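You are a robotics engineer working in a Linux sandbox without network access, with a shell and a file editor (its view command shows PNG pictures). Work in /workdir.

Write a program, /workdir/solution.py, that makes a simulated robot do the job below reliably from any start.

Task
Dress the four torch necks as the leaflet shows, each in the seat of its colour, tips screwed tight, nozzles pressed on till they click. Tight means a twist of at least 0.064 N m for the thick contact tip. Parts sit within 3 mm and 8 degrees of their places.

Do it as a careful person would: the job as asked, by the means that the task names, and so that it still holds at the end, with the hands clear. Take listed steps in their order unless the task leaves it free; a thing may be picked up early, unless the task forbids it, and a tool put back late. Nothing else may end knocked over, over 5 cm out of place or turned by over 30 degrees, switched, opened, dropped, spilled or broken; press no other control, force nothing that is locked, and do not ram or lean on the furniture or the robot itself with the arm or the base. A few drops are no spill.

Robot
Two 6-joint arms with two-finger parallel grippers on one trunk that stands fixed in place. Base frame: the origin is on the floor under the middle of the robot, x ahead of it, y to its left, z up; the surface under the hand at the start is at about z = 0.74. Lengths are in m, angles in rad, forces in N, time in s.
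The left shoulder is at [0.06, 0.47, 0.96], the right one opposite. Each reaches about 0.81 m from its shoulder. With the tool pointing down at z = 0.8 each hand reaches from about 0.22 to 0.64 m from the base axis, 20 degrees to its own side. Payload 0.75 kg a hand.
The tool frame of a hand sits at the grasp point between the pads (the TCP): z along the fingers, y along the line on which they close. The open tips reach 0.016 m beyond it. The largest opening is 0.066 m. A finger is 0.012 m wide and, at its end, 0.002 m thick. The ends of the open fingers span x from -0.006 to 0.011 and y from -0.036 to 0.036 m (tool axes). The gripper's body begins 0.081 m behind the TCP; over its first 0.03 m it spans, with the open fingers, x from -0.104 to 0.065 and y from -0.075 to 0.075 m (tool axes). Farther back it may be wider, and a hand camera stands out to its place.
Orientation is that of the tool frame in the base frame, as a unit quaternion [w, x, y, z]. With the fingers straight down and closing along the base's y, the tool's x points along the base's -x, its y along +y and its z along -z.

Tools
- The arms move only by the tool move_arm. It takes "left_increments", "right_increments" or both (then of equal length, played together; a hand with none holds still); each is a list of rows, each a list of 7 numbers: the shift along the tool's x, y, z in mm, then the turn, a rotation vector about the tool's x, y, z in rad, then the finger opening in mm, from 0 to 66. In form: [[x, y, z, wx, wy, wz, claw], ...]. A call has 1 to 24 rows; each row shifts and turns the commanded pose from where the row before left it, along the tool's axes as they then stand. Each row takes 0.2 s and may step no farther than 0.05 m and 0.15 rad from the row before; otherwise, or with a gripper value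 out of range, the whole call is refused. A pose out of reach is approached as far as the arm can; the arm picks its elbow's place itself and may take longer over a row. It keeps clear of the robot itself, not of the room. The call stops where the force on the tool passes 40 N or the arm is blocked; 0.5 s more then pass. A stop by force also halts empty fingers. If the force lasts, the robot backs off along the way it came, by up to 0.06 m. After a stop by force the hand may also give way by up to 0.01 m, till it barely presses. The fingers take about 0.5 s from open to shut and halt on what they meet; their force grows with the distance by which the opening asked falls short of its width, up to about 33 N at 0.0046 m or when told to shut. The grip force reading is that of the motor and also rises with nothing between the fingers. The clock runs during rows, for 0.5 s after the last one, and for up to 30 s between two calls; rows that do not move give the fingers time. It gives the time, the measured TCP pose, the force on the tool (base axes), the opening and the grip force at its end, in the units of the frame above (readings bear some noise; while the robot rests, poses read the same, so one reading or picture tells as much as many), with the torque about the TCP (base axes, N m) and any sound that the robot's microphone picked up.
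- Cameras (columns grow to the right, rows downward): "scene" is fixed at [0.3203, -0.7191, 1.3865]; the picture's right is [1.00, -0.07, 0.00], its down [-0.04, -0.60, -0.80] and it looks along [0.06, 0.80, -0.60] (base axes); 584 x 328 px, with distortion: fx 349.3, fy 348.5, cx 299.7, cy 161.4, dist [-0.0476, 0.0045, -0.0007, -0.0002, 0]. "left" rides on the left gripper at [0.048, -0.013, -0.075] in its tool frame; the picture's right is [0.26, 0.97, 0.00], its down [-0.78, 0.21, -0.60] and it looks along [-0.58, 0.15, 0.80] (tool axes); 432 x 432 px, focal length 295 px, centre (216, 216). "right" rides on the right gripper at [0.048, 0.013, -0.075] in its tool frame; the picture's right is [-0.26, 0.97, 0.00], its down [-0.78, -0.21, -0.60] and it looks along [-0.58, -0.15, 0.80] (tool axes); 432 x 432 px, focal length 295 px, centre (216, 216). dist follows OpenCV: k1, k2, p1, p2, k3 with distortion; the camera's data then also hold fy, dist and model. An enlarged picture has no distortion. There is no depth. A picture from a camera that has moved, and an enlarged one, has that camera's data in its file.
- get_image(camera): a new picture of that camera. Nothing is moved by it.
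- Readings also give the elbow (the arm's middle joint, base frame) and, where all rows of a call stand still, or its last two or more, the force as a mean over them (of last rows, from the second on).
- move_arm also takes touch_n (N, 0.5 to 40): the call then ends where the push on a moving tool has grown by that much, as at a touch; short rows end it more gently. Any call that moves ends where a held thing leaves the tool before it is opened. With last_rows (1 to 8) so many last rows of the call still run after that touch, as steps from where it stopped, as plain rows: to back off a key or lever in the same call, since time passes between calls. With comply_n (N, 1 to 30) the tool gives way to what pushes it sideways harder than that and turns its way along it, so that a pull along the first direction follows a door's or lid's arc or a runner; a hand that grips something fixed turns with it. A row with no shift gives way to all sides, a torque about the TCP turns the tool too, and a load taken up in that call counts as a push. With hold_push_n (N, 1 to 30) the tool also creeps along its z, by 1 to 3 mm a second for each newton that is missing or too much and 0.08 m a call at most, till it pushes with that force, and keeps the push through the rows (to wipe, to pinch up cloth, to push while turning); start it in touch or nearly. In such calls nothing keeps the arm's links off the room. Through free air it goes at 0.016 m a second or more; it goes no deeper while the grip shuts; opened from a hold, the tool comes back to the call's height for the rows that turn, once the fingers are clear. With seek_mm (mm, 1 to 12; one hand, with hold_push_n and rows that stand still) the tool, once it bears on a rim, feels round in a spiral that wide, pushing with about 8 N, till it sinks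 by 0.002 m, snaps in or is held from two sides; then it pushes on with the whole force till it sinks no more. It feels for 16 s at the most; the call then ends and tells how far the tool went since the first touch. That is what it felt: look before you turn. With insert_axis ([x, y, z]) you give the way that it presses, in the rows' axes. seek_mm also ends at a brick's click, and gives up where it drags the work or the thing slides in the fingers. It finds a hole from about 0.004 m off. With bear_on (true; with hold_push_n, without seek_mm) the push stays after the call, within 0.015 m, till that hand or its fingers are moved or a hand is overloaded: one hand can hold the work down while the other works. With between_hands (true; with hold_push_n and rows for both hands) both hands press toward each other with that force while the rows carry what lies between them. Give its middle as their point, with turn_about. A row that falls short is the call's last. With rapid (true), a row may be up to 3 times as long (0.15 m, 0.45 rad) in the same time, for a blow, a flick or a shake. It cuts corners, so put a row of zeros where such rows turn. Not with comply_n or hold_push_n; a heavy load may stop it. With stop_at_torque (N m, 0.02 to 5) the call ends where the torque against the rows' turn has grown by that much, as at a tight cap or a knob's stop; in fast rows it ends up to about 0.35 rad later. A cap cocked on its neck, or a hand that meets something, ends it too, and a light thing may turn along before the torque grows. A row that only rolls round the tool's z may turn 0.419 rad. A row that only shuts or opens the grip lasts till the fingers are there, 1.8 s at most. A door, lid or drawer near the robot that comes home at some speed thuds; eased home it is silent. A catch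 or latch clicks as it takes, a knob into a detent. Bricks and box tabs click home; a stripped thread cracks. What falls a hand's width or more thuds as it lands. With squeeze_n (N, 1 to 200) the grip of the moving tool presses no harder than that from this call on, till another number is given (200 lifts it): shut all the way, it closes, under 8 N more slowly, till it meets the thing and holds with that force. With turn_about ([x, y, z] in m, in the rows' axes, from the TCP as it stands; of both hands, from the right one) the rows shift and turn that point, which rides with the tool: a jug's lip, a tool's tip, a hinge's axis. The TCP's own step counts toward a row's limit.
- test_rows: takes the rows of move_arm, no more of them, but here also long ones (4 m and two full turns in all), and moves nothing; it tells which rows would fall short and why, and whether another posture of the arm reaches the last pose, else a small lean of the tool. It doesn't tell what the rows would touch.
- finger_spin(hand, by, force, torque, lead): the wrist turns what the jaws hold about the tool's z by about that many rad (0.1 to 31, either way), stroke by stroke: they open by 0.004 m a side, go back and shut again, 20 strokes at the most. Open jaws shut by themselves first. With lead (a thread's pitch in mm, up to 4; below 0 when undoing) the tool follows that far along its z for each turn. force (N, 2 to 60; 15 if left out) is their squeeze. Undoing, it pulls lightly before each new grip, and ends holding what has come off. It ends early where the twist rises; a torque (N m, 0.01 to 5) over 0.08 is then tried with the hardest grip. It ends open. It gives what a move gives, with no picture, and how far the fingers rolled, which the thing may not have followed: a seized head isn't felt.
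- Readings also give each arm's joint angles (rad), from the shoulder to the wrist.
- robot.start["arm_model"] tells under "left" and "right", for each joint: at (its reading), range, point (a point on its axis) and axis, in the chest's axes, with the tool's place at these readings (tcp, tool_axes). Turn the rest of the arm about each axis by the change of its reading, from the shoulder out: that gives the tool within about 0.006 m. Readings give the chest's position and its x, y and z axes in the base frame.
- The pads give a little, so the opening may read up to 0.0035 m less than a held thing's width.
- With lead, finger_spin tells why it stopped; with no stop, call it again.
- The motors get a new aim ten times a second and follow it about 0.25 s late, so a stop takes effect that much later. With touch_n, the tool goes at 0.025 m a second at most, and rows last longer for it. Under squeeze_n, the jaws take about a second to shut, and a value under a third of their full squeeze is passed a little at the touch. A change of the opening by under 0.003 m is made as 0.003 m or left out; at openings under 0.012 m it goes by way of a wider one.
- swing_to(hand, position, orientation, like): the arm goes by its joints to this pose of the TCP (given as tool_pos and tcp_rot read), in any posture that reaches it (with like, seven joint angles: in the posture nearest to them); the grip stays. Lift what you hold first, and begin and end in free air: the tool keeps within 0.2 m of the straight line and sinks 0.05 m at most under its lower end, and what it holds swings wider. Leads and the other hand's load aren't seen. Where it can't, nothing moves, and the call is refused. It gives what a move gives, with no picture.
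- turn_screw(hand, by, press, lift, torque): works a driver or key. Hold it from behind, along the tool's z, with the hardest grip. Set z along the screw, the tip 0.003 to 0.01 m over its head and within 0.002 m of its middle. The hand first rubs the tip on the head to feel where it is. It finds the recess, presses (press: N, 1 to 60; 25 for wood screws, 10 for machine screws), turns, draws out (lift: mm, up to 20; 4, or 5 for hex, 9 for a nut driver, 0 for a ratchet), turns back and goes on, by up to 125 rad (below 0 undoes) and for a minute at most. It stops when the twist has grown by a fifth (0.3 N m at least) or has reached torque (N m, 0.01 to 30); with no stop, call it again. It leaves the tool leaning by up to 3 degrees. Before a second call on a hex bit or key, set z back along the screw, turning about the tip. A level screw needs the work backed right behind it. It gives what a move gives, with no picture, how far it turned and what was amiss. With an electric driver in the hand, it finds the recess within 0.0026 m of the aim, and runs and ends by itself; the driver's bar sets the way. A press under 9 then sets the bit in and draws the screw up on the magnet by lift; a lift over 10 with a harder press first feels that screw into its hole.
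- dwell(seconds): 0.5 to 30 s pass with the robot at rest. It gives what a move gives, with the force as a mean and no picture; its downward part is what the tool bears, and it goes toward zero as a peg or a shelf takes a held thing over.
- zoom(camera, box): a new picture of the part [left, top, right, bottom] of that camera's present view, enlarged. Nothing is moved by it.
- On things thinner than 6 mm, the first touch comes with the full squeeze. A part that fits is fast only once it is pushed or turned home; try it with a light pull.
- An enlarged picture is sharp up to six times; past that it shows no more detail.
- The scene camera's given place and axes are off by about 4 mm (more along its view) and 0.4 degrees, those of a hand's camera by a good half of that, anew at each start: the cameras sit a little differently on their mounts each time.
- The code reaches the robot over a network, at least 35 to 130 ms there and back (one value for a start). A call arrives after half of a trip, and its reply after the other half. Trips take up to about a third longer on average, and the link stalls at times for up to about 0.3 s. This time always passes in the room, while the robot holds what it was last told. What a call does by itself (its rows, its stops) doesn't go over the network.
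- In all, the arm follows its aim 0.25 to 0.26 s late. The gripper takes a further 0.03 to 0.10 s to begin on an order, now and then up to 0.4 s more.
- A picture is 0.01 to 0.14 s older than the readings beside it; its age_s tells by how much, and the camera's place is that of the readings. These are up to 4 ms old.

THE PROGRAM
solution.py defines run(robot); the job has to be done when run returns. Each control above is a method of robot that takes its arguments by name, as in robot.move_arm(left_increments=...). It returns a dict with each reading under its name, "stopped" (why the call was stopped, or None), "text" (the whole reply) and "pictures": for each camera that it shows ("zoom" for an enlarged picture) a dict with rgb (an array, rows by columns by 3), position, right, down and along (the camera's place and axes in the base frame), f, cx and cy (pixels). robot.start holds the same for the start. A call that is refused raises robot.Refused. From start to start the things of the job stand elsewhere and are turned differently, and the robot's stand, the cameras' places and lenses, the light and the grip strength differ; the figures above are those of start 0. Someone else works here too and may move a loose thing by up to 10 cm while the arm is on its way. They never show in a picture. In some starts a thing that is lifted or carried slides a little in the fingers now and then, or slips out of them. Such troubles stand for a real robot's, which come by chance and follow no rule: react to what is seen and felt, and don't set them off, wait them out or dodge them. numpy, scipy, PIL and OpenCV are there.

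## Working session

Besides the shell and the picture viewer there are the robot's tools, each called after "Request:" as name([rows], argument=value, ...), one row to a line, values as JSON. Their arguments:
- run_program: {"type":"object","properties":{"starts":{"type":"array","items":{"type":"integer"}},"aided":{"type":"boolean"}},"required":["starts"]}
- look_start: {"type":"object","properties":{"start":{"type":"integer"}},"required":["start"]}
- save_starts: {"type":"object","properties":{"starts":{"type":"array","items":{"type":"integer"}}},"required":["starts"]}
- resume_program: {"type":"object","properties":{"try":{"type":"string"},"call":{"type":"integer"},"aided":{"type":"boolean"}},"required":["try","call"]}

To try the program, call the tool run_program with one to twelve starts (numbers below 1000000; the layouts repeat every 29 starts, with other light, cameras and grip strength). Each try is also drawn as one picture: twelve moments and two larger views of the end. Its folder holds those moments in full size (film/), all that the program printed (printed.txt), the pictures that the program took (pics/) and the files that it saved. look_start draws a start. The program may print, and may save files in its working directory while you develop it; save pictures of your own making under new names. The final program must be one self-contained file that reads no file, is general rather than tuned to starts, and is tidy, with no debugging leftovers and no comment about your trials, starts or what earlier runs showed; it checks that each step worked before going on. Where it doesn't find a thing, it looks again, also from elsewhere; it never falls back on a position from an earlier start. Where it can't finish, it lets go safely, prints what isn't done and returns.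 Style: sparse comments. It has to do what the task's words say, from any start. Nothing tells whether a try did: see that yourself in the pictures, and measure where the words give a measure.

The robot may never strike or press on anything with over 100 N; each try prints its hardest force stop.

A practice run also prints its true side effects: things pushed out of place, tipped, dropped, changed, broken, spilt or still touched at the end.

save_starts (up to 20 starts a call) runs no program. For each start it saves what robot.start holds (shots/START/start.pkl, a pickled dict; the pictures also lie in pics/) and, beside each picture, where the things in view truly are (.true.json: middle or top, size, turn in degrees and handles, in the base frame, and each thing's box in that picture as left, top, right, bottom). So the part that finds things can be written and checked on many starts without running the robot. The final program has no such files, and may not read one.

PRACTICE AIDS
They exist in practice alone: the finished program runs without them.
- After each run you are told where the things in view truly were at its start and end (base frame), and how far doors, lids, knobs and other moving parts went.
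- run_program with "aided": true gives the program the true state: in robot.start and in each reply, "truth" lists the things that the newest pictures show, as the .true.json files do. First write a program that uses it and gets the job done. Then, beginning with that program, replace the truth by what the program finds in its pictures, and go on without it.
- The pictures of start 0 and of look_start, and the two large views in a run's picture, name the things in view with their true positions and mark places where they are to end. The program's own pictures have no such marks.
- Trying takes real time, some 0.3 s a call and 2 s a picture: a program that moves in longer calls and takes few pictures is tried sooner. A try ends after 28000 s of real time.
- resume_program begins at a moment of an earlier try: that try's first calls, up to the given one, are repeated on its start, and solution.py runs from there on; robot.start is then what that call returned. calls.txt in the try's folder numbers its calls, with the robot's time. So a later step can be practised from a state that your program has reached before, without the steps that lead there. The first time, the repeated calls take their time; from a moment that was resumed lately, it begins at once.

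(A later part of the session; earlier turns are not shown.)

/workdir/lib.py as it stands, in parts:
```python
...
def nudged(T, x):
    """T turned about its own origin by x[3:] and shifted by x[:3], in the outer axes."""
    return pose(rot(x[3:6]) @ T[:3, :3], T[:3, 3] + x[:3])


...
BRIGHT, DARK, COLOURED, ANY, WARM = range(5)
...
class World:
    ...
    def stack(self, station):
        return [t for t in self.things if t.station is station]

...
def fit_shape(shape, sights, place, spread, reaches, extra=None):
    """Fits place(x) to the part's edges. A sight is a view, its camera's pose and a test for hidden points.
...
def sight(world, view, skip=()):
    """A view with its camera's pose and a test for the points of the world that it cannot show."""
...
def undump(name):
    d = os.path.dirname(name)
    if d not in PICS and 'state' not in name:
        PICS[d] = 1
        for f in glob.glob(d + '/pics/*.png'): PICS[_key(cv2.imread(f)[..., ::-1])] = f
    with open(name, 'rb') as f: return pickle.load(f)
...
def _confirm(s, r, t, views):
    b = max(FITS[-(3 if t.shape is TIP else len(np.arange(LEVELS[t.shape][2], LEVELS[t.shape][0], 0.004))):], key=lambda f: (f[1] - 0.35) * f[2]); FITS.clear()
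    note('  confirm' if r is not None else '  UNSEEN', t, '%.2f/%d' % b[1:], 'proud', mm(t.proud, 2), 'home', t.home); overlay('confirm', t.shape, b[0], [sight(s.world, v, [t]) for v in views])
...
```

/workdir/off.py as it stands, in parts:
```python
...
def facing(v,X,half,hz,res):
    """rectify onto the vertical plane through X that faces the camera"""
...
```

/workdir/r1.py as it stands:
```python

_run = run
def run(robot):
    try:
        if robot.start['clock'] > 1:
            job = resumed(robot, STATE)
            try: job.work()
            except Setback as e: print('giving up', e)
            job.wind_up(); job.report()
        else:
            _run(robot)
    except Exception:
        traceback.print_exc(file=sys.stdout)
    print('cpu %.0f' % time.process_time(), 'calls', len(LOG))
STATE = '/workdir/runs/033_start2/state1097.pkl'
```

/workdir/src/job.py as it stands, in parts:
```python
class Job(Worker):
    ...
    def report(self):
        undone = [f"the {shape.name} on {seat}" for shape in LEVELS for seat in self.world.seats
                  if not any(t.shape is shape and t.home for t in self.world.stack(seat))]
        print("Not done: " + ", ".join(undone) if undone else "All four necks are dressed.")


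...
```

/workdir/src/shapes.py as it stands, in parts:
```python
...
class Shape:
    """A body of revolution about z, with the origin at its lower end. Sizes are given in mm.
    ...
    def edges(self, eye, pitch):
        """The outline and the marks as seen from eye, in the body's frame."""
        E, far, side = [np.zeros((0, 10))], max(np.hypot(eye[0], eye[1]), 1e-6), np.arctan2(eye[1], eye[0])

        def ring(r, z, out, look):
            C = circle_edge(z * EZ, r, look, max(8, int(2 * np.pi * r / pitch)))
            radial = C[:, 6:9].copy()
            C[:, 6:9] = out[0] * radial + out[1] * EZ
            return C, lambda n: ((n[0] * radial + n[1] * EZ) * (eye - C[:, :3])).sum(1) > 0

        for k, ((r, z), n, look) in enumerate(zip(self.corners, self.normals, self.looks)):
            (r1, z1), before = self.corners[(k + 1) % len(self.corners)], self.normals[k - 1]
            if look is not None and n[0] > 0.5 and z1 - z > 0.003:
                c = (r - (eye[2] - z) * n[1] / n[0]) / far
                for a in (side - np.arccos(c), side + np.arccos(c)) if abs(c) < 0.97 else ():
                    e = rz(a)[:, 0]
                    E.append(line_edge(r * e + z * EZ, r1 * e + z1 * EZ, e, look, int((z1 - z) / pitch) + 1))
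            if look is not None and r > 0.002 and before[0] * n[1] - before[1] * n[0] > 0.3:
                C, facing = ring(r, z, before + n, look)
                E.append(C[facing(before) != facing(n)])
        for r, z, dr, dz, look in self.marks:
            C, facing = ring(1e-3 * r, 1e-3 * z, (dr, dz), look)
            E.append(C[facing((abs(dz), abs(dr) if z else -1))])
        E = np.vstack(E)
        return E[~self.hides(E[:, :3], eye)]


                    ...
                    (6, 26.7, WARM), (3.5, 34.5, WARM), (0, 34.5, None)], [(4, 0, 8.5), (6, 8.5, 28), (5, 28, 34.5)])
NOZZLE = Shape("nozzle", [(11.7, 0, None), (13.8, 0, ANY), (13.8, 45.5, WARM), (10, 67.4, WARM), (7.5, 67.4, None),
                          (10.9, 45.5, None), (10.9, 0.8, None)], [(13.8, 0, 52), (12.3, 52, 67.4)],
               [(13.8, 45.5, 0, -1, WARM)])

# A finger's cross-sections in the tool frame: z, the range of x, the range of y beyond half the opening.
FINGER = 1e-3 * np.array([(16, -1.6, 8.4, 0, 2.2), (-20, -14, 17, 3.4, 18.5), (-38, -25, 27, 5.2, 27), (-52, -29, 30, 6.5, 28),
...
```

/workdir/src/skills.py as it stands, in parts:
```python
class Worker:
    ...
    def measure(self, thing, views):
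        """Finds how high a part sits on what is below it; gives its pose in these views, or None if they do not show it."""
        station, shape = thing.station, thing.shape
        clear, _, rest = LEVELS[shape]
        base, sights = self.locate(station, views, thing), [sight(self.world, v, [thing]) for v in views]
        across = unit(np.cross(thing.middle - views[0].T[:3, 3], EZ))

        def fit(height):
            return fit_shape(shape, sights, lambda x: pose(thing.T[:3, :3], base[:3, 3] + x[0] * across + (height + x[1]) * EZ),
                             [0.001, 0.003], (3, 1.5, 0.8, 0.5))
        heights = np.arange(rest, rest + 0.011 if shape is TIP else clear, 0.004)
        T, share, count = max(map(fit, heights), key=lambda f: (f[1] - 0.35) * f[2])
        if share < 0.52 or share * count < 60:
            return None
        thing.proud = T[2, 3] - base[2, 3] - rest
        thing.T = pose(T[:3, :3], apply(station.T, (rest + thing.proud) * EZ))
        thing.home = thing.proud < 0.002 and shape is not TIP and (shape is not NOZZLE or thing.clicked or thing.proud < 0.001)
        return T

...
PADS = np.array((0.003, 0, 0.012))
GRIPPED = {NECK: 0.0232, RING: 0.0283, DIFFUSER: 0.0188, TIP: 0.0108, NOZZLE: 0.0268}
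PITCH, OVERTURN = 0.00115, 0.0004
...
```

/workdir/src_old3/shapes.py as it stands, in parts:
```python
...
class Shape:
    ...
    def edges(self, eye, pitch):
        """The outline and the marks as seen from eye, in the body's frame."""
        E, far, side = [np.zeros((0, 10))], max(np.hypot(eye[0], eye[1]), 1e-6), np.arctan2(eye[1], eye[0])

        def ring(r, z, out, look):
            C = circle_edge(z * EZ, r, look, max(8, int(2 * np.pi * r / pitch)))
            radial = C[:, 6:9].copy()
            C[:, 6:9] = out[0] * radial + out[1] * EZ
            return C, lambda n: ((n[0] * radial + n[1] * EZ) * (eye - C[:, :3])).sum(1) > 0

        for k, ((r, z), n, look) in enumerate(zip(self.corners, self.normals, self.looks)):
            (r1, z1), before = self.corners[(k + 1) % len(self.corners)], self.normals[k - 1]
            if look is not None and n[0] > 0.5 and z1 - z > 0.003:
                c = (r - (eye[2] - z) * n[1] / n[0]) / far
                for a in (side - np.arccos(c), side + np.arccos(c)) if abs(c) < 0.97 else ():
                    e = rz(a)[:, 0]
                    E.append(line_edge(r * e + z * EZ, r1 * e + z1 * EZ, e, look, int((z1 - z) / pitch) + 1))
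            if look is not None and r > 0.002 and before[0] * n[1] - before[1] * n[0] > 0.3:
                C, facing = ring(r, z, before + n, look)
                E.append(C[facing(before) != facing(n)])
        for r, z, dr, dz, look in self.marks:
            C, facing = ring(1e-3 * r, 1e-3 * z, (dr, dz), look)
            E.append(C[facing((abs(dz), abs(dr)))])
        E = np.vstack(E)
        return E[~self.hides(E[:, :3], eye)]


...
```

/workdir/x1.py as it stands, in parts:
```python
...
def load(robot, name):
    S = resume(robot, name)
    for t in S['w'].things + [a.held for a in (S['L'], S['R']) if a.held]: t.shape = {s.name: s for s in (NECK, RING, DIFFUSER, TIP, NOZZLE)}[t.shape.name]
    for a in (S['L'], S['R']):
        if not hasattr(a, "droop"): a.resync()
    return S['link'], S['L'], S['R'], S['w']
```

View /workdir/v/a.jpg

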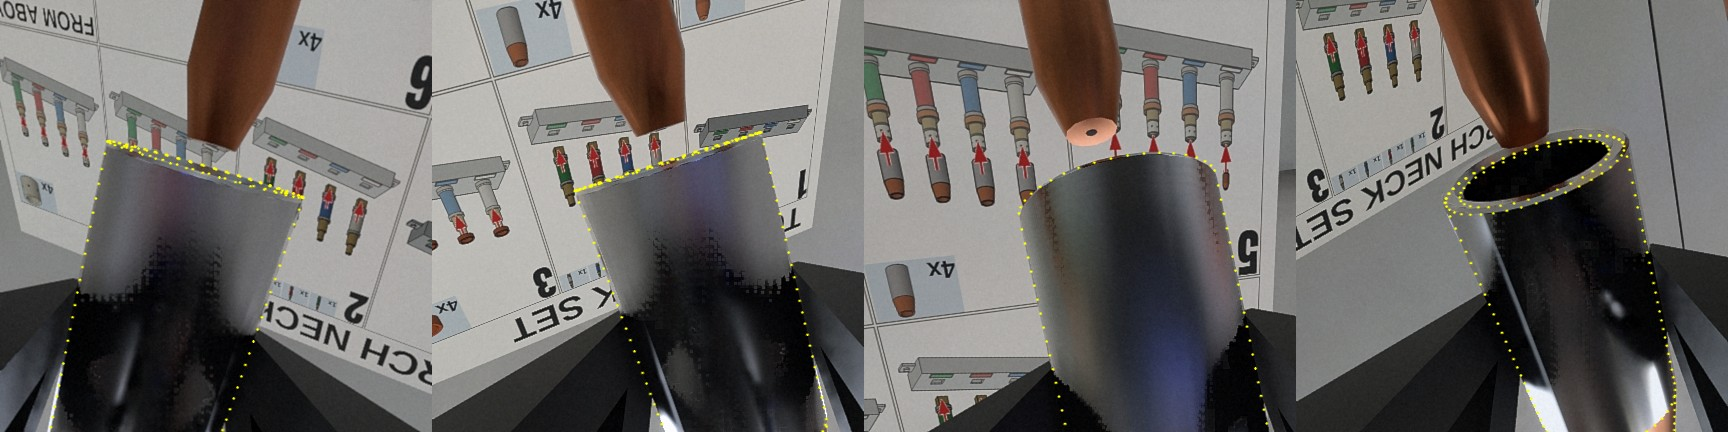

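```bash
cd /workdir && python - <<'E'
import json,glob,collections
c=collections.Counter()
for f in glob.glob('shots/*/pics/000_scene.true.json'):
    for t in json.load(open(f))['things']: c[(t['name'].split(' ',1)[1] if 'neck' in t['name'] else t['name'],tuple(t['size']))]+=1
for k,v in c.most_common(14): print(k,v)
s=open('src/shapes.py').read()
s=s.replace("E.append(C[facing((abs(dz), abs(dr) if z else -1))])","E.append(C[facing((abs(dz), abs(dr)))])")
open('src/shapes.py','w').write(s)
E
cat > t38.py <<'E'
exec(open('/workdir/off.py').read())
import glob
def mk(r,c,L): return Shape("nozzle", [(11.7, 0, None), (r, 0, ANY), (r, c, WARM), (10, L, WARM), (7.5, L, None),(10.9, c, None), (10.9, 0.8, None)], [(13.8, 0, 52), (12.3, 52, 67.4)],[(r, c, 0, -1, WARM)])
D=[undump(f) for f in sorted(glob.glob('runs/034_start2/f*_confirm.pkl'))]
D=[d for d in D if d[0] is NOZZLE]
for r,c,L in ((13.8,45.5,67.4),(14,45.5,67.4),(14.2,45.5,67.4),(13.6,45.5,67.4),(14,46,68),(14,45,67),(14,46,67),(14,45,68),(14,44,67)):
    S=mk(r,c,L); out=[]
    for shape,T,views,w in D:
        for v in views: v.arm.held=None
        me=min(w.things,key=lambda t:np.linalg.norm(t.T[:3,3]-T[:3,3])+(t.shape is not NOZZLE))
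        P,s,n=fit_shape(S,[sight(w,v,[me]) for v in views],lambda x:nudged(T,np.r_[x,0]),[.002,.002,.002,.03,.03],(1.5,0.8,0.5)); out.append(s)
    print(r,c,L,np.round(out,2),np.mean(out).round(3))
E
./mk r1.py; python t38.py
```

```text
('torch neck', (0.028, 0.028, 0.134)) 80
('gas diffuser', (0.02, 0.02, 0.019)) 80
('insulator ring', (0.03, 0.03, 0.01)) 79
('thick contact tip', (0.012, 0.012, 0.034)) 41
('wide gas nozzle', (0.028, 0.028, 0.067)) 40
13.8 45.5 67.4 [0.73 0.81 0.82 0.78 0.7  0.76 0.78 0.85] 0.781
14 45.5 67.4 [0.8  0.85 0.84 0.79 0.75 0.8  0.81 0.84] 0.809
14.2 45.5 67.4 [0.74 0.9  0.74 0.77 0.73 0.78 0.78 0.82] 0.784
13.6 45.5 67.4 [0.75 0.63 0.79 0.82 0.7  0.78 0.8  0.8 ] 0.759
14 46 68 [0.86 0.85 0.83 0.78 0.72 0.76 0.78 0.8 ] 0.798
14 45 67 [0.78 0.89 0.79 0.79 0.72 0.79 0.8  0.84] 0.799
14 46 67 [0.88 0.95 0.93 0.85 0.74 0.81 0.85 0.84] 0.856
14 45 68 [0.78 0.81 0.79 0.71 0.65 0.7  0.75 0.74] 0.741
14 44 67 [0.78 0.74 0.78 0.75 0.53 0.65 0.63 0.66] 0.692
```

```bash
cd /workdir && python - <<'E'
s=open('src/shapes.py').read()
a=s.index('NOZZLE = Shape'); b=s.index('# A finger')
s=s[:a]+'''NOZZLE = Shape("nozzle", [(11.7, 0, None), (14, 0, ANY), (14, 46, WARM), (10, 67, WARM), (7.5, 67, None), (10.9, 46, None),
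                          (10.9, 0.8, None)], [(14, 0, 52), (12.4, 52, 67)], [(14, 46, 0, -1, WARM)])


'''+s[b:]
open('src/shapes.py','w').write(s)
s=open('src/skills.py').read()
s=s.replace("if share < 0.52 or share * count < 60:","if share < 0.47 or share * count < 60:").replace("NOZZLE: 0.0268}","NOZZLE: 0.0271}")
open('src/skills.py','w').write(s)
s=open('src/job.py').read()
s=s.replace("if not any(t.shape is shape and t.home for t in self.world.stack(seat))]","if not any(t.shape is shape and t.home and t.colour in (None, seat.colour) for t in self.world.stack(seat))]")
open('src/job.py','w').write(s)
E
cat > st.sh <<'E'
#!/bin/bash
# brief digest of a run folder
for d in "$@"; do echo "== $d: $(tail -2 $d/printed.txt | tr '\n' ' ' | cut -c1-200) pics $(ls $d/pics/*.png | wc -l)"; grep -E 'SETBACK|UNSEEN|DRAG|SETDOWN|PRESS|seek|missed|SURVEY' $d/notes.txt | cut -c1-${W:-130} | head -${N:-25}; done
E
chmod +x st.sh; ./mk r1.py
```

```text
(no output)
```

Request:
run_program(starts=[0,1,4,5])

```text
start 0: the program ran to its end; ended at 1946 s after 1229 calls; force stops 1, the hardest at 40 N; side effects: none; picture: runs/036_start0/film.png
truly, at the start (base frame, m): white torch neck middle [0.5, 0.265, 0.811], turned -70.0 degrees; insulator ring middle [0.629, 0.141, 0.745], turned 88.0 degrees; gas diffuser middle [0.594, -0.113, 0.749], turned -132.0 degrees; blue torch neck middle [0.36, 0.265, 0.811], turned -125.0 degrees; insulator ring middle [0.316, -0.09, 0.745], turned -31.0 degrees; gas diffuser middle [0.351, 0.038, 0.749], turned -39.0 degrees; red torch neck middle [0.57, 0.265, 0.811], turned -30.0 degrees; insulator ring middle [0.355, -0.016, 0.745], turned -119.0 degrees; gas diffuser middle [0.455, 0.087, 0.749], turned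 -87.0 degrees; green torch neck middle [0.43, 0.265, 0.811], turned -90.0 degrees; insulator ring middle [0.408, 0.147, 0.745], turned -70.0 degrees; gas diffuser middle [0.643, -0.193, 0.749], turned 53.0 degrees; thick contact tip middle [0.647, -0.102, 0.746], turned -142.0 degrees; wide gas nozzle middle [0.537, -0.258, 0.754], turned -117.0 degrees; thick contact tip middle [0.291, -0.023, 0.746], turned -13.0 degrees; wide gas nozzle middle [0.338, -0.29, 0.754], turned 27.0 degrees
truly, at the end (base frame, m): white torch neck middle [0.525, 0.128, 0.819], turned -90.0 degrees; insulator ring middle [0.525, -0.016, 0.842], turned 145.0 degrees; gas diffuser middle [0.525, -0.016, 0.873], turned 147.0 degrees; blue torch neck middle [0.525, 0.056, 0.819], turned -92.0 degrees; insulator ring middle [0.525, 0.056, 0.842], turned -4.0 degrees; gas diffuser middle [0.525, 0.128, 0.873], turned -18.0 degrees; red torch neck middle [0.525, -0.016, 0.819], turned -92.0 degrees; insulator ring middle [0.525, -0.088, 0.842], turned -138.0 degrees; gas diffuser middle [0.525, 0.056, 0.873], turned -146.0 degrees; green torch neck middle [0.525, -0.088, 0.819], turned -92.0 degrees; insulator ring middle [0.525, 0.128, 0.842], turned -29.0 degrees; gas diffuser middle [0.525, -0.088, 0.873], turned 85.0 degrees; thick contact tip middle [0.525, -0.016, 0.895], turned 36.0 degrees; wide gas nozzle middle [0.537, -0.258, 0.754], turned -117.0 degrees; wide gas nozzle middle [0.338, -0.29, 0.754], turned 27.0 degrees; thick contact tip middle [0.525, 0.056, 0.895], turned -169.0 degrees
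setback: the nozzle is not where it was seen
setback: the nozzle has moved
setback: the tip does not go onto the red seat
setback: the tip is not where it was seen
setback: no tip can be got at
setback: no tip can be got at
setback: no tip can be got at
setback: no tip can be got at
setback: no arm can get at it
setback: no arm can get at it
setback: no arm can get at it
setback: no arm can get at it
giving up: no arm can get at it
Not done: the tip on the white seat, the nozzle on the white seat, the nozzle on the blue seat, the nozzle on the red seat, the nozzle on the green seat
cpu 71 calls 1229

start 1: the program ran to its end; ended at 1065 s after 762 calls; force stops 0; side effects: none; picture: runs/036_start1/film.png
truly, at the start (base frame, m): white torch neck middle [0.5, 0.215, 0.811], turned -70.0 degrees; insulator ring middle [0.597, 0.022, 0.745], turned -170.0 degrees; gas diffuser middle [0.44, -0.28, 0.749], turned -56.0 degrees; blue torch neck middle [0.36, 0.215, 0.811], turned -125.0 degrees; insulator ring middle [0.618, -0.08, 0.745], turned 0.0 degrees; gas diffuser middle [0.697, -0.266, 0.749], turned 134.0 degrees; red torch neck middle [0.57, 0.215, 0.811], turned -30.0 degrees; insulator ring middle [0.454, 0.078, 0.745], turned 2.0 degrees; gas diffuser middle [0.386, -0.167, 0.749], turned -89.0 degrees; green torch neck middle [0.43, 0.215, 0.811], turned -90.0 degrees; insulator ring middle [0.352, -0.271, 0.745], turned 18.0 degrees; gas diffuser middle [0.277, -0.351, 0.749], turned 30.0 degrees; thick contact tip middle [0.344, 0.281, 0.746], turned 11.0 degrees; wide gas nozzle middle [0.587, -0.143, 0.754], turned 109.0 degrees; wide gas nozzle middle [0.343, 0.094, 0.754], turned 117.0 degrees; thick contact tip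 middle [0.412, 0.285, 0.746], turned -163.0 degrees
truly, at the end (base frame, m): white torch neck middle [0.525, 0.078, 0.819], turned -90.0 degrees; insulator ring middle [0.525, -0.138, 0.842], turned 173.0 degrees; gas diffuser middle [0.525, 0.006, 0.873], turned -66.0 degrees; blue torch neck middle [0.525, 0.006, 0.819], turned -90.0 degrees; insulator ring middle [0.525, 0.007, 0.842], turned -23.0 degrees; gas diffuser middle [0.697, -0.266, 0.749], turned 134.0 degrees; red torch neck middle [0.525, -0.066, 0.819], turned 90.0 degrees; insulator ring middle [0.526, 0.078, 0.842], turned -32.0 degrees; gas diffuser middle [0.525, -0.138, 0.873], turned -65.0 degrees; green torch neck middle [0.525, -0.138, 0.819], turned -90.0 degrees; insulator ring middle [0.525, -0.066, 0.842], turned 154.0 degrees; gas diffuser middle [0.525, -0.066, 0.873], turned 149.0 degrees; thick contact tip middle [0.344, 0.281, 0.746], turned 11.0 degrees; wide gas nozzle middle [0.511, -0.323, 0.754], turned 129.0 degrees; thick contact tip middle [0.412, 0.285, 0.746], turned -163.0 degrees; wide gas nozzle middle [0.446, -0.034, 0.754], turned 104.0 degrees
setback: stopped in row 7 (right hand): the held thing left the tool; the commanded pose is now the measured one
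setback: the nozzle is not where it was seen
setback: the nozzle is not where it was seen
setback: the nozzle is not where it was seen
setback: no diffuser can be got at
setback: no diffuser can be got at
setback: no diffuser can be got at
setback: no diffuser can be got at
setback: no arm can get at it
setback: no arm can get at it
setback: no arm can get at it
setback: no arm can get at it
giving up: no arm can get at it
Not done: the diffuser on the white seat, the tip on the white seat, the tip on the blue seat, the tip on the red seat, the tip on the green seat, the nozzle on the white seat, the nozzle on the blue seat, the nozzle on the red seat, the nozzle on the green seat
cpu 77 calls 762

start 4: the program ran to its end; ended at 2377 s after 1577 calls; force stops 1, the hardest at 40 N; side effects: none; picture: runs/036_start4/film.png
truly, at the start (base frame, m): white torch neck middle [0.45, 0.115, 0.811], turned -70.0 degrees; insulator ring middle [0.274, -0.132, 0.745], turned -140.0 degrees; gas diffuser middle [0.493, -0.439, 0.749], turned -16.0 degrees; blue torch neck middle [0.31, 0.115, 0.811], turned -125.0 degrees; insulator ring middle [0.3, 0.008, 0.745], turned 74.0 degrees; gas diffuser middle [0.431, -0.332, 0.749], turned 0.0 degrees; red torch neck middle [0.52, 0.115, 0.811], turned -30.0 degrees; insulator ring middle [0.537, 0.049, 0.745], turned 165.0 degrees; gas diffuser middle [0.261, -0.377, 0.749], turned 105.0 degrees; green torch neck middle [0.38, 0.115, 0.811], turned -90.0 degrees; insulator ring middle [0.385, -0.407, 0.745], turned 107.0 degrees; gas diffuser middle [0.654, -0.308, 0.749], turned 106.0 degrees; thick contact tip middle [0.525, -0.105, 0.746], turned -112.0 degrees; wide gas nozzle middle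 [0.565, -0.313, 0.754], turned -169.0 degrees; thick contact tip middle [0.485, -0.347, 0.746], turned 4.0 degrees; wide gas nozzle middle [0.533, -0.249, 0.754], turned -8.0 degrees
truly, at the end (base frame, m): white torch neck middle [0.475, -0.022, 0.819], turned 88.0 degrees; insulator ring middle [0.475, -0.094, 0.842], turned -51.0 degrees; gas diffuser middle [0.475, -0.022, 0.873], turned 117.0 degrees; blue torch neck middle [0.475, -0.094, 0.819], turned -92.0 degrees; insulator ring middle [0.277, -0.161, 0.745], turned 98.0 degrees; gas diffuser middle [0.475, -0.238, 0.873], turned 61.0 degrees; insulator ring middle [0.475, -0.022, 0.842], turned 177.0 degrees; gas diffuser middle [0.206, -0.161, 0.75], turned -176.0 degrees; green torch neck middle [0.475, -0.238, 0.819], turned -92.0 degrees; insulator ring middle [0.475, -0.238, 0.842], turned -136.0 degrees; gas diffuser middle [0.475, -0.094, 0.873], turned 110.0 degrees; thick contact tip middle [0.475, -0.022, 0.895], turned 139.0 degrees; wide gas nozzle middle [0.565, -0.313, 0.754], turned -169.0 degrees; thick contact tip middle [0.475, -0.094, 0.895], turned -131.0 degrees; wide gas nozzle middle [0.378, -0.287, 0.754], turned -51.0 degrees; thick contact tip middle [0.475, -0.238, 0.895], turned -154.0 degrees
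setback: the tip is not where it was seen
setback: stopped in row 4 (right hand): the held thing left the tool; the commanded pose is now the measured one
setback: the tip has moved
setback: the diffuser is not where it was seen
setback: the tip does not go onto the red seat
setback: the tip does not go onto the red seat
setback: the tip does not go onto the red seat
setback: the tip does not go onto the red seat
setback: stopped in row 3 (right hand): the force on the tool passed its limit at 40 N (the readings are from after the stop); the commanded pose is now the measured one
setback: the tip is not where it was seen
setback: the tip is not where it was seen
setback: the tip is not where it was seen
setback: the tip is not where it was seen
setback: the tip is not where it was seen
setback: the tip is not where it was seen
setback: the tip is not where it was seen
giving up: the tip is not where it was seen
Not done: the tip on the red seat, the nozzle on the white seat, the nozzle on the blue seat, the nozzle on the red seat, the nozzle on the green seat
cpu 102 calls 1577

start 5: the program ran to its end; ended at 1905 s after 1201 calls; force stops 0; side effects: none; picture: runs/036_start5/film.png
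truly, at the start (base frame, m): white torch neck middle [0.45, 0.365, 0.811], turned -70.0 degrees; insulator ring middle [0.247, 0.103, 0.745], turned 86.0 degrees; gas diffuser middle [0.415, 0.057, 0.749], turned 127.0 degrees; blue torch neck middle [0.31, 0.365, 0.811], turned -125.0 degrees; insulator ring middle [0.389, 0.289, 0.745], turned -117.0 degrees; gas diffuser middle [0.575, 0.151, 0.749], turned 164.0 degrees; red torch neck middle [0.52, 0.365, 0.811], turned -30.0 degrees; insulator ring middle [0.29, -0.02, 0.745], turned 61.0 degrees; gas diffuser middle [0.303, 0.209, 0.749], turned 60.0 degrees; green torch neck middle [0.38, 0.365, 0.811], turned -90.0 degrees; insulator ring middle [0.249, 0.257, 0.745], turned -115.0 degrees; gas diffuser middle [0.573, 0.193, 0.749], turned 98.0 degrees; thick contact tip middle [0.58, 0.328, 0.746], turned 62.0 degrees; wide gas nozzle middle [0.558, 0.02, 0.754], turned 23.0 degrees; thick contact tip middle [0.588, -0.098, 0.746], turned -82.0 degrees; wide gas nozzle middle [0.462, -0.073, 0.754], turned -26.0 degrees
truly, at the end (base frame, m): white torch neck middle [0.475, 0.228, 0.819], turned -91.0 degrees; insulator ring middle [0.475, 0.156, 0.842], turned 165.0 degrees; blue torch neck middle [0.475, 0.156, 0.819], turned -91.0 degrees; insulator ring middle [0.475, 0.012, 0.842], turned -35.0 degrees; gas diffuser middle [0.575, 0.151, 0.749], turned 164.0 degrees; red torch neck middle [0.518, 0.302, 0.766], turned 176.0 degrees; green torch neck middle [0.475, 0.012, 0.819], turned 89.0 degrees; insulator ring middle [0.249, 0.257, 0.745], turned -115.0 degrees; wide gas nozzle middle [0.476, 0.228, 0.881], turned 110.0 degrees; thick contact tip middle [0.475, 0.156, 0.895], turned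 -94.0 degrees; wide gas nozzle middle [0.475, 0.012, 0.88], turned -123.0 degrees; thick contact tip middle [0.475, 0.012, 0.895], turned -135.0 degrees; wide gas nozzle middle [0.475, 0.156, 0.88], turned -134.0 degrees; thick contact tip middle [0.474, 0.319, 0.746], turned 141.0 degrees; wide gas nozzle middle [0.413, 0.165, 0.754], turned -170.0 degrees; blue tip box middle [0.28, -0.438, 0.752], turned -96.0 degrees
setback: the red neck is not where it was seen
setback: the ring is not where it was seen
Not done: the neck on the red seat, the ring on the red seat, the diffuser on the red seat, the tip on the red seat, the nozzle on the red seat
cpu 87 calls 1201
```

```bash
cd /workdir; ./st.sh runs/036_*
```

```text
== runs/036_start0: Not done: the tip on the white seat, the nozzle on the white seat, the nozzle on the blue seat, the nozzle on the red seat, the nozzle on the green seat cpu 71 calls 1229  pics 245
#75 114 SURVEY [('r', -169, -36), ('r', -209, -110), ('r', -117, 127), ('r', 105, 122), ('d', 69, -134), ('d', -174, 18), ('d', -7
#90 143 SETDOWN tip
#103 167 !! SETBACK the nozzle is not where it was seen < lose refit reach_for take relocate
#121 194 SURVEY [('r', -169, -36), ('r', -209, -110), ('r', -117, 127), ('r', 105, 122), ('d', 69, -134), ('d', -70, 67), ('d', -1
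#121 194 DRAG nozzle [119. -23. 754.] left cost 2.4 tilt 49 az -44 op 15 skew 0.0 q [-38  67  46 -13  21  13]
#124 206 !! SETBACK the nozzle has moved < reach_for drag relocate clear_corners persist
#147 236   seek [ -0.4  -0.4 -17.2] F [0.1, 0.0, 0.8]
#297 427   seek [  2.6  -1.1 -17.2] F [-11.5, 7.4, 11.1]
#302 430   UNSEEN blue neck 0.40/681 proud 0.0 home False
#594 753 !! SETBACK stopped in row 4 (right hand): the held thing left the tool; the commanded pose is now the measured one < send
#771 1079 !! SETBACK the tip does not go onto the red seat < put next_part persist work run
#827 1126 !! SETBACK stopped in row 3 (right hand): the force on the tool passed its limit at 40 N (the readings are from after th
#1023 1534 !! SETBACK stopped in row 4 (left hand): the held thing left the tool; the commanded pose is now the measured one < sen
#1027 1536   UNSEEN tip 0.00/130 proud 0.0 home False
#1030 1540   UNSEEN tip 0.42/186 proud 0.0 home False
#1033 1543   UNSEEN tip 0.26/174 proud 0.0 home False
#1033 1543 !! SETBACK the tip is not where it was seen < lose confirm push_home put next_part
#1051 1570 SURVEY [('t', -21, 174), ('t', -45, 21), ('n', 12, -278), ('n', -97, -267), ('n', 120, -22), ('n', -188, -308)] leaflet
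#1067 1601 SETDOWN tip
#1226 1932 !! SETBACK no tip can be got at < fetch next_part persist work run
#1227 1935 !! SETBACK no tip can be got at < fetch next_part persist work run
#1227 1935 !! SETBACK no tip can be got at < fetch next_part persist work run
#1227 1935 !! SETBACK no tip can be got at < fetch next_part persist work run
#1227 1935 !! SETBACK no arm can get at it < cheapest fetch next_part persist work
#1227 1935 !! SETBACK no arm can get at it < cheapest fetch next_part persist work
== runs/036_start1: Not done: the diffuser on the white seat, the tip on the white seat, the tip on the blue seat, the tip on the red seat, the tip on the green seat, the nozzle on the white seat, the nozzle on the blue  pics 191
#78 133 SURVEY [('r', -173, -242), ('r', -71, 108), ('r', 94, -50), ('r', 73, 53), ('d', -85, -251), ('d', -139, -136), ('d', -248
#88 159 SETDOWN ring
#108 187 SETDOWN ring
#135 228 SETDOWN tip
#146 248 DRAG nozzle [  65. -113.  754.] right cost 1.0 tilt 23 az 85 op 22 skew 0.0 q [ 25  63  42  23  67 -91]
#159 267 !! SETBACK stopped in row 7 (right hand): the held thing left the tool; the commanded pose is now the measured one < send
#161 269 DRAG nozzle [  64. -113.  754.] right cost 1.2 tilt 27 az 71 op 15 skew 0.0 q [25 56 58 26 52 79]
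#172 292 !! SETBACK the nozzle is not where it was seen < lose refit inspect drag relocate
#189 316 SURVEY [('r', -71, 108), ('r', -215, 68), ('r', -216, -93), ('r', -173, -242), ('d', -85, -251), ('d', -248, -321), ('d',
#189 316 DRAG nozzle [  63. -116.  754.] right cost 1.1 tilt 23 az 85 op 22 skew 0.0 q [ 24  62  45  23  67 -93]
#205 349 !! SETBACK the nozzle is not where it was seen < lose refit inspect drag relocate
#222 374 SURVEY [('r', -71, 108), ('r', -173, -242), ('r', -215, 68), ('r', -216, -93), ('d', -85, -251), ('d', -139, -136), ('d',
#222 374 DRAG nozzle [  64. -116.  754.] right cost 1.2 tilt 24 az 62 op 15 skew 0.0 q [27 55 59 18 51 86]
#236 403 !! SETBACK the nozzle is not where it was seen < lose refit inspect drag relocate
#253 425 SURVEY [('r', -215, 68), ('r', -71, 108), ('r', -216, -93), ('r', -173, -242), ('d', -85, -251), ('d', -248, -321), ('d',
#265 450 SETDOWN nozzle
#442 679   seek [  1.5  -1.1 -19.6] F [7.4, -9.8, 4.5]
#504 755   seek [  1.5  -0.  -17.2] F [0.5, -0.1, 0.0]
#536 803   seek [  0.3  -1.5 -17.9] F [-10.7, 7.3, 12.5]
#541 807   UNSEEN white neck 0.41/789 proud 0.0 home False
#761 1059 !! SETBACK no diffuser can be got at < fetch next_part persist work run
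#761 1059 !! SETBACK no diffuser can be got at < fetch next_part persist work run
#761 1059 !! SETBACK no diffuser can be got at < fetch next_part persist work run
#761 1059 !! SETBACK no diffuser can be got at < fetch next_part persist work run
#761 1059 !! SETBACK no arm can get at it < cheapest fetch next_part persist work
== runs/036_start4: Not done: the tip on the red seat, the nozzle on the white seat, the nozzle on the blue seat, the nozzle on the red seat, the nozzle on the green seat cpu 102 calls 1577  pics 352
#71 120 SURVEY [('r', -89, -277), ('r', 63, 179), ('r', -201, -2), ('r', -175, 138), ('d', -43, -202), ('d', 180, -177), ('d', -21
#75 139 DRAG tip [ 50.  26. 746.] right cost 1.7 tilt 27 az 105 op 6 skew 0.0 q [ 28  60  52  33  64 -45]
#91 164 !! SETBACK the tip is not where it was seen < lose refit inspect drag relocate
#104 184 SURVEY [('r', -89, -277), ('r', 63, 179), ('r', -201, -2), ('r', -175, 138), ('d', 180, -177), ('d', -43, -202), ('d', -2
#107 196 DRAG tip [ 51.  20. 746.] right cost 1.7 tilt 27 az 105 op 9 skew 0.0 q [ 27  60  53  33  64 -46]
#120 218 !! SETBACK stopped in row 4 (right hand): the held thing left the tool; the commanded pose is now the measured one < send
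#123 221 !! SETBACK the tip has moved < reach_for take relocate clear_corners persist
#135 238 SETDOWN tip
#156 268 SETDOWN tip
#181 301 SETDOWN nozzle
#572 755 !! SETBACK the diffuser is not where it was seen < lose refit reach_for take fetch
#585 774 SURVEY [('d', 18, -310), ('t', 10, -218), ('t', -226, -139), ('t', -175, -52), ('t', -212, 68), ('n', 90, -182), ('n', -1
#1104 1802 !! SETBACK the tip does not go onto the red seat < put next_part persist work run
#1165 1852 !! SETBACK the tip does not go onto the red seat < put next_part persist work run
#1230 1906 !! SETBACK the tip does not go onto the red seat < put next_part persist work run
#1231 1906 SETDOWN tip
#1305 1980 !! SETBACK the tip does not go onto the red seat < put next_part persist work run
#1306 1980 SETDOWN tip
#1375 2051 !! SETBACK stopped in row 3 (right hand): the force on the tool passed its limit at 40 N (the readings are from after t
#1377 2053 SETDOWN tip
#1419 2099   UNSEEN tip 0.37/164 proud 0.0 home False
#1422 2102   UNSEEN tip 0.18/176 proud 0.0 home False
#1425 2107   UNSEEN tip 0.25/157 proud 0.0 home False
#1425 2107 !! SETBACK the tip is not where it was seen < lose confirm push_home put next_part
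#1438 2130 SURVEY [('t', 85, -35), ('n', 90, -182), ('n', -158, -193), ('n', 145, -249), ('n', -97, -157)] leaflet [162.  52.]
== runs/036_start5: Not done: the neck on the red seat, the ring on the red seat, the diffuser on the red seat, the tip on the red seat, the nozzle on the red seat cpu 87 calls 1201  pics 280
#70 115 SURVEY [('r', -86, 169), ('r', -184, -140), ('r', -228, -17), ('r', -226, 136), ('d', -60, -63), ('d', 98, 74), ('d', 100,
#86 149 SETDOWN tip
#111 179 SETDOWN nozzle
#185 278   UNSEEN red neck 0.38/938 proud 0.0 home False
#191 289 !! SETBACK the red neck is not where it was seen < lose refit reach_for take next_neck
#208 319   UNSEEN neck 0.17/690 proud 0.0 home False
#211 321   UNSEEN neck 0.19/605 proud 0.0 home False
#214 323   UNSEEN neck 0.18/606 proud 0.0 home False
#217 326   UNSEEN neck 0.11/796 proud 0.0 home False
#220 329   UNSEEN neck 0.13/754 proud 0.0 home False
#254 381   UNSEEN neck 0.12/738 proud 0.0 home False
#257 383   UNSEEN neck 0.18/728 proud 0.0 home False
#260 386   UNSEEN neck 0.20/820 proud 0.0 home False
#263 391   UNSEEN neck 0.11/667 proud 0.0 home False
#266 394   UNSEEN neck 0.07/828 proud 0.0 home False
#266 394 SURVEY [('r', -86, 169), ('r', -184, -140), ('r', -226, 136), ('r', -228, -17), ('d', 98, 74), ('d', -60, -63), ('d', 100
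#365 497 !! SETBACK the ring is not where it was seen < lose take fetch next_part persist
#383 527   UNSEEN neck 0.14/696 proud 0.0 home False
#386 531   UNSEEN neck 0.11/927 proud 0.0 home False
#389 534   UNSEEN neck 0.09/771 proud 0.0 home False
#392 536   UNSEEN neck 0.05/669 proud 0.0 home False
#395 538   UNSEEN neck 0.11/725 proud 0.0 home False
#429 593   UNSEEN neck 0.12/717 proud 0.0 home False
#432 596   UNSEEN neck 0.04/728 proud 0.0 home False
#435 598   UNSEEN neck 0.07/778 proud 0.0 home False
```

```bash
cd /workdir && wc -l src/*.py && cat mk r1.py st.sh && ls runs | tail -12
```

```text
   238 src/arm.py
    68 src/bench.py
   151 src/dev.py
   181 src/find.py
   306 src/job.py
   152 src/kin.py
   120 src/parts.py
   240 src/plan.py
   177 src/shapes.py
   431 src/skills.py
   184 src/view.py
   111 src/world.py
  2359 total
#!/bin/bash
cd /workdir
S=""; for m in kin view shapes world arm bench parts find plan skills job; do [ -f src/$m.py ] && S="$S src/$m.py"; done
cat $S src/dev.py > lib.py
cat lib.py "$@" > solution.py; python -m py_compile solution.py

_run = run
def run(robot):
    try:
        if robot.start['clock'] > 1:
            job = resumed(robot, STATE)
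            try: job.work()
            except Setback as e: print('giving up', e)
            job.wind_up(); job.report()
        else:
            _run(robot)
    except Exception:
        traceback.print_exc(file=sys.stdout)
    print('cpu %.0f' % time.process_time(), 'calls', len(LOG))
STATE = '/workdir/runs/033_start2/state1097.pkl'
#!/bin/bash
# brief digest of a run folder
for d in "$@"; do echo "== $d: $(tail -2 $d/printed.txt | tr '\n' ' ' | cut -c1-200) pics $(ls $d/pics/*.png | wc -l)"; grep -E 'SETBACK|UNSEEN|DRAG|SETDOWN|PRESS|seek|missed|SURVEY' $d/notes.txt | cut -c1-${W:-130} | head -${N:-25}; done
029_start2
030_start0
031_start0
032_start0
033_start0
033_start2
034_start2
035_start2
036_start0
036_start1
036_start4
036_start5
```

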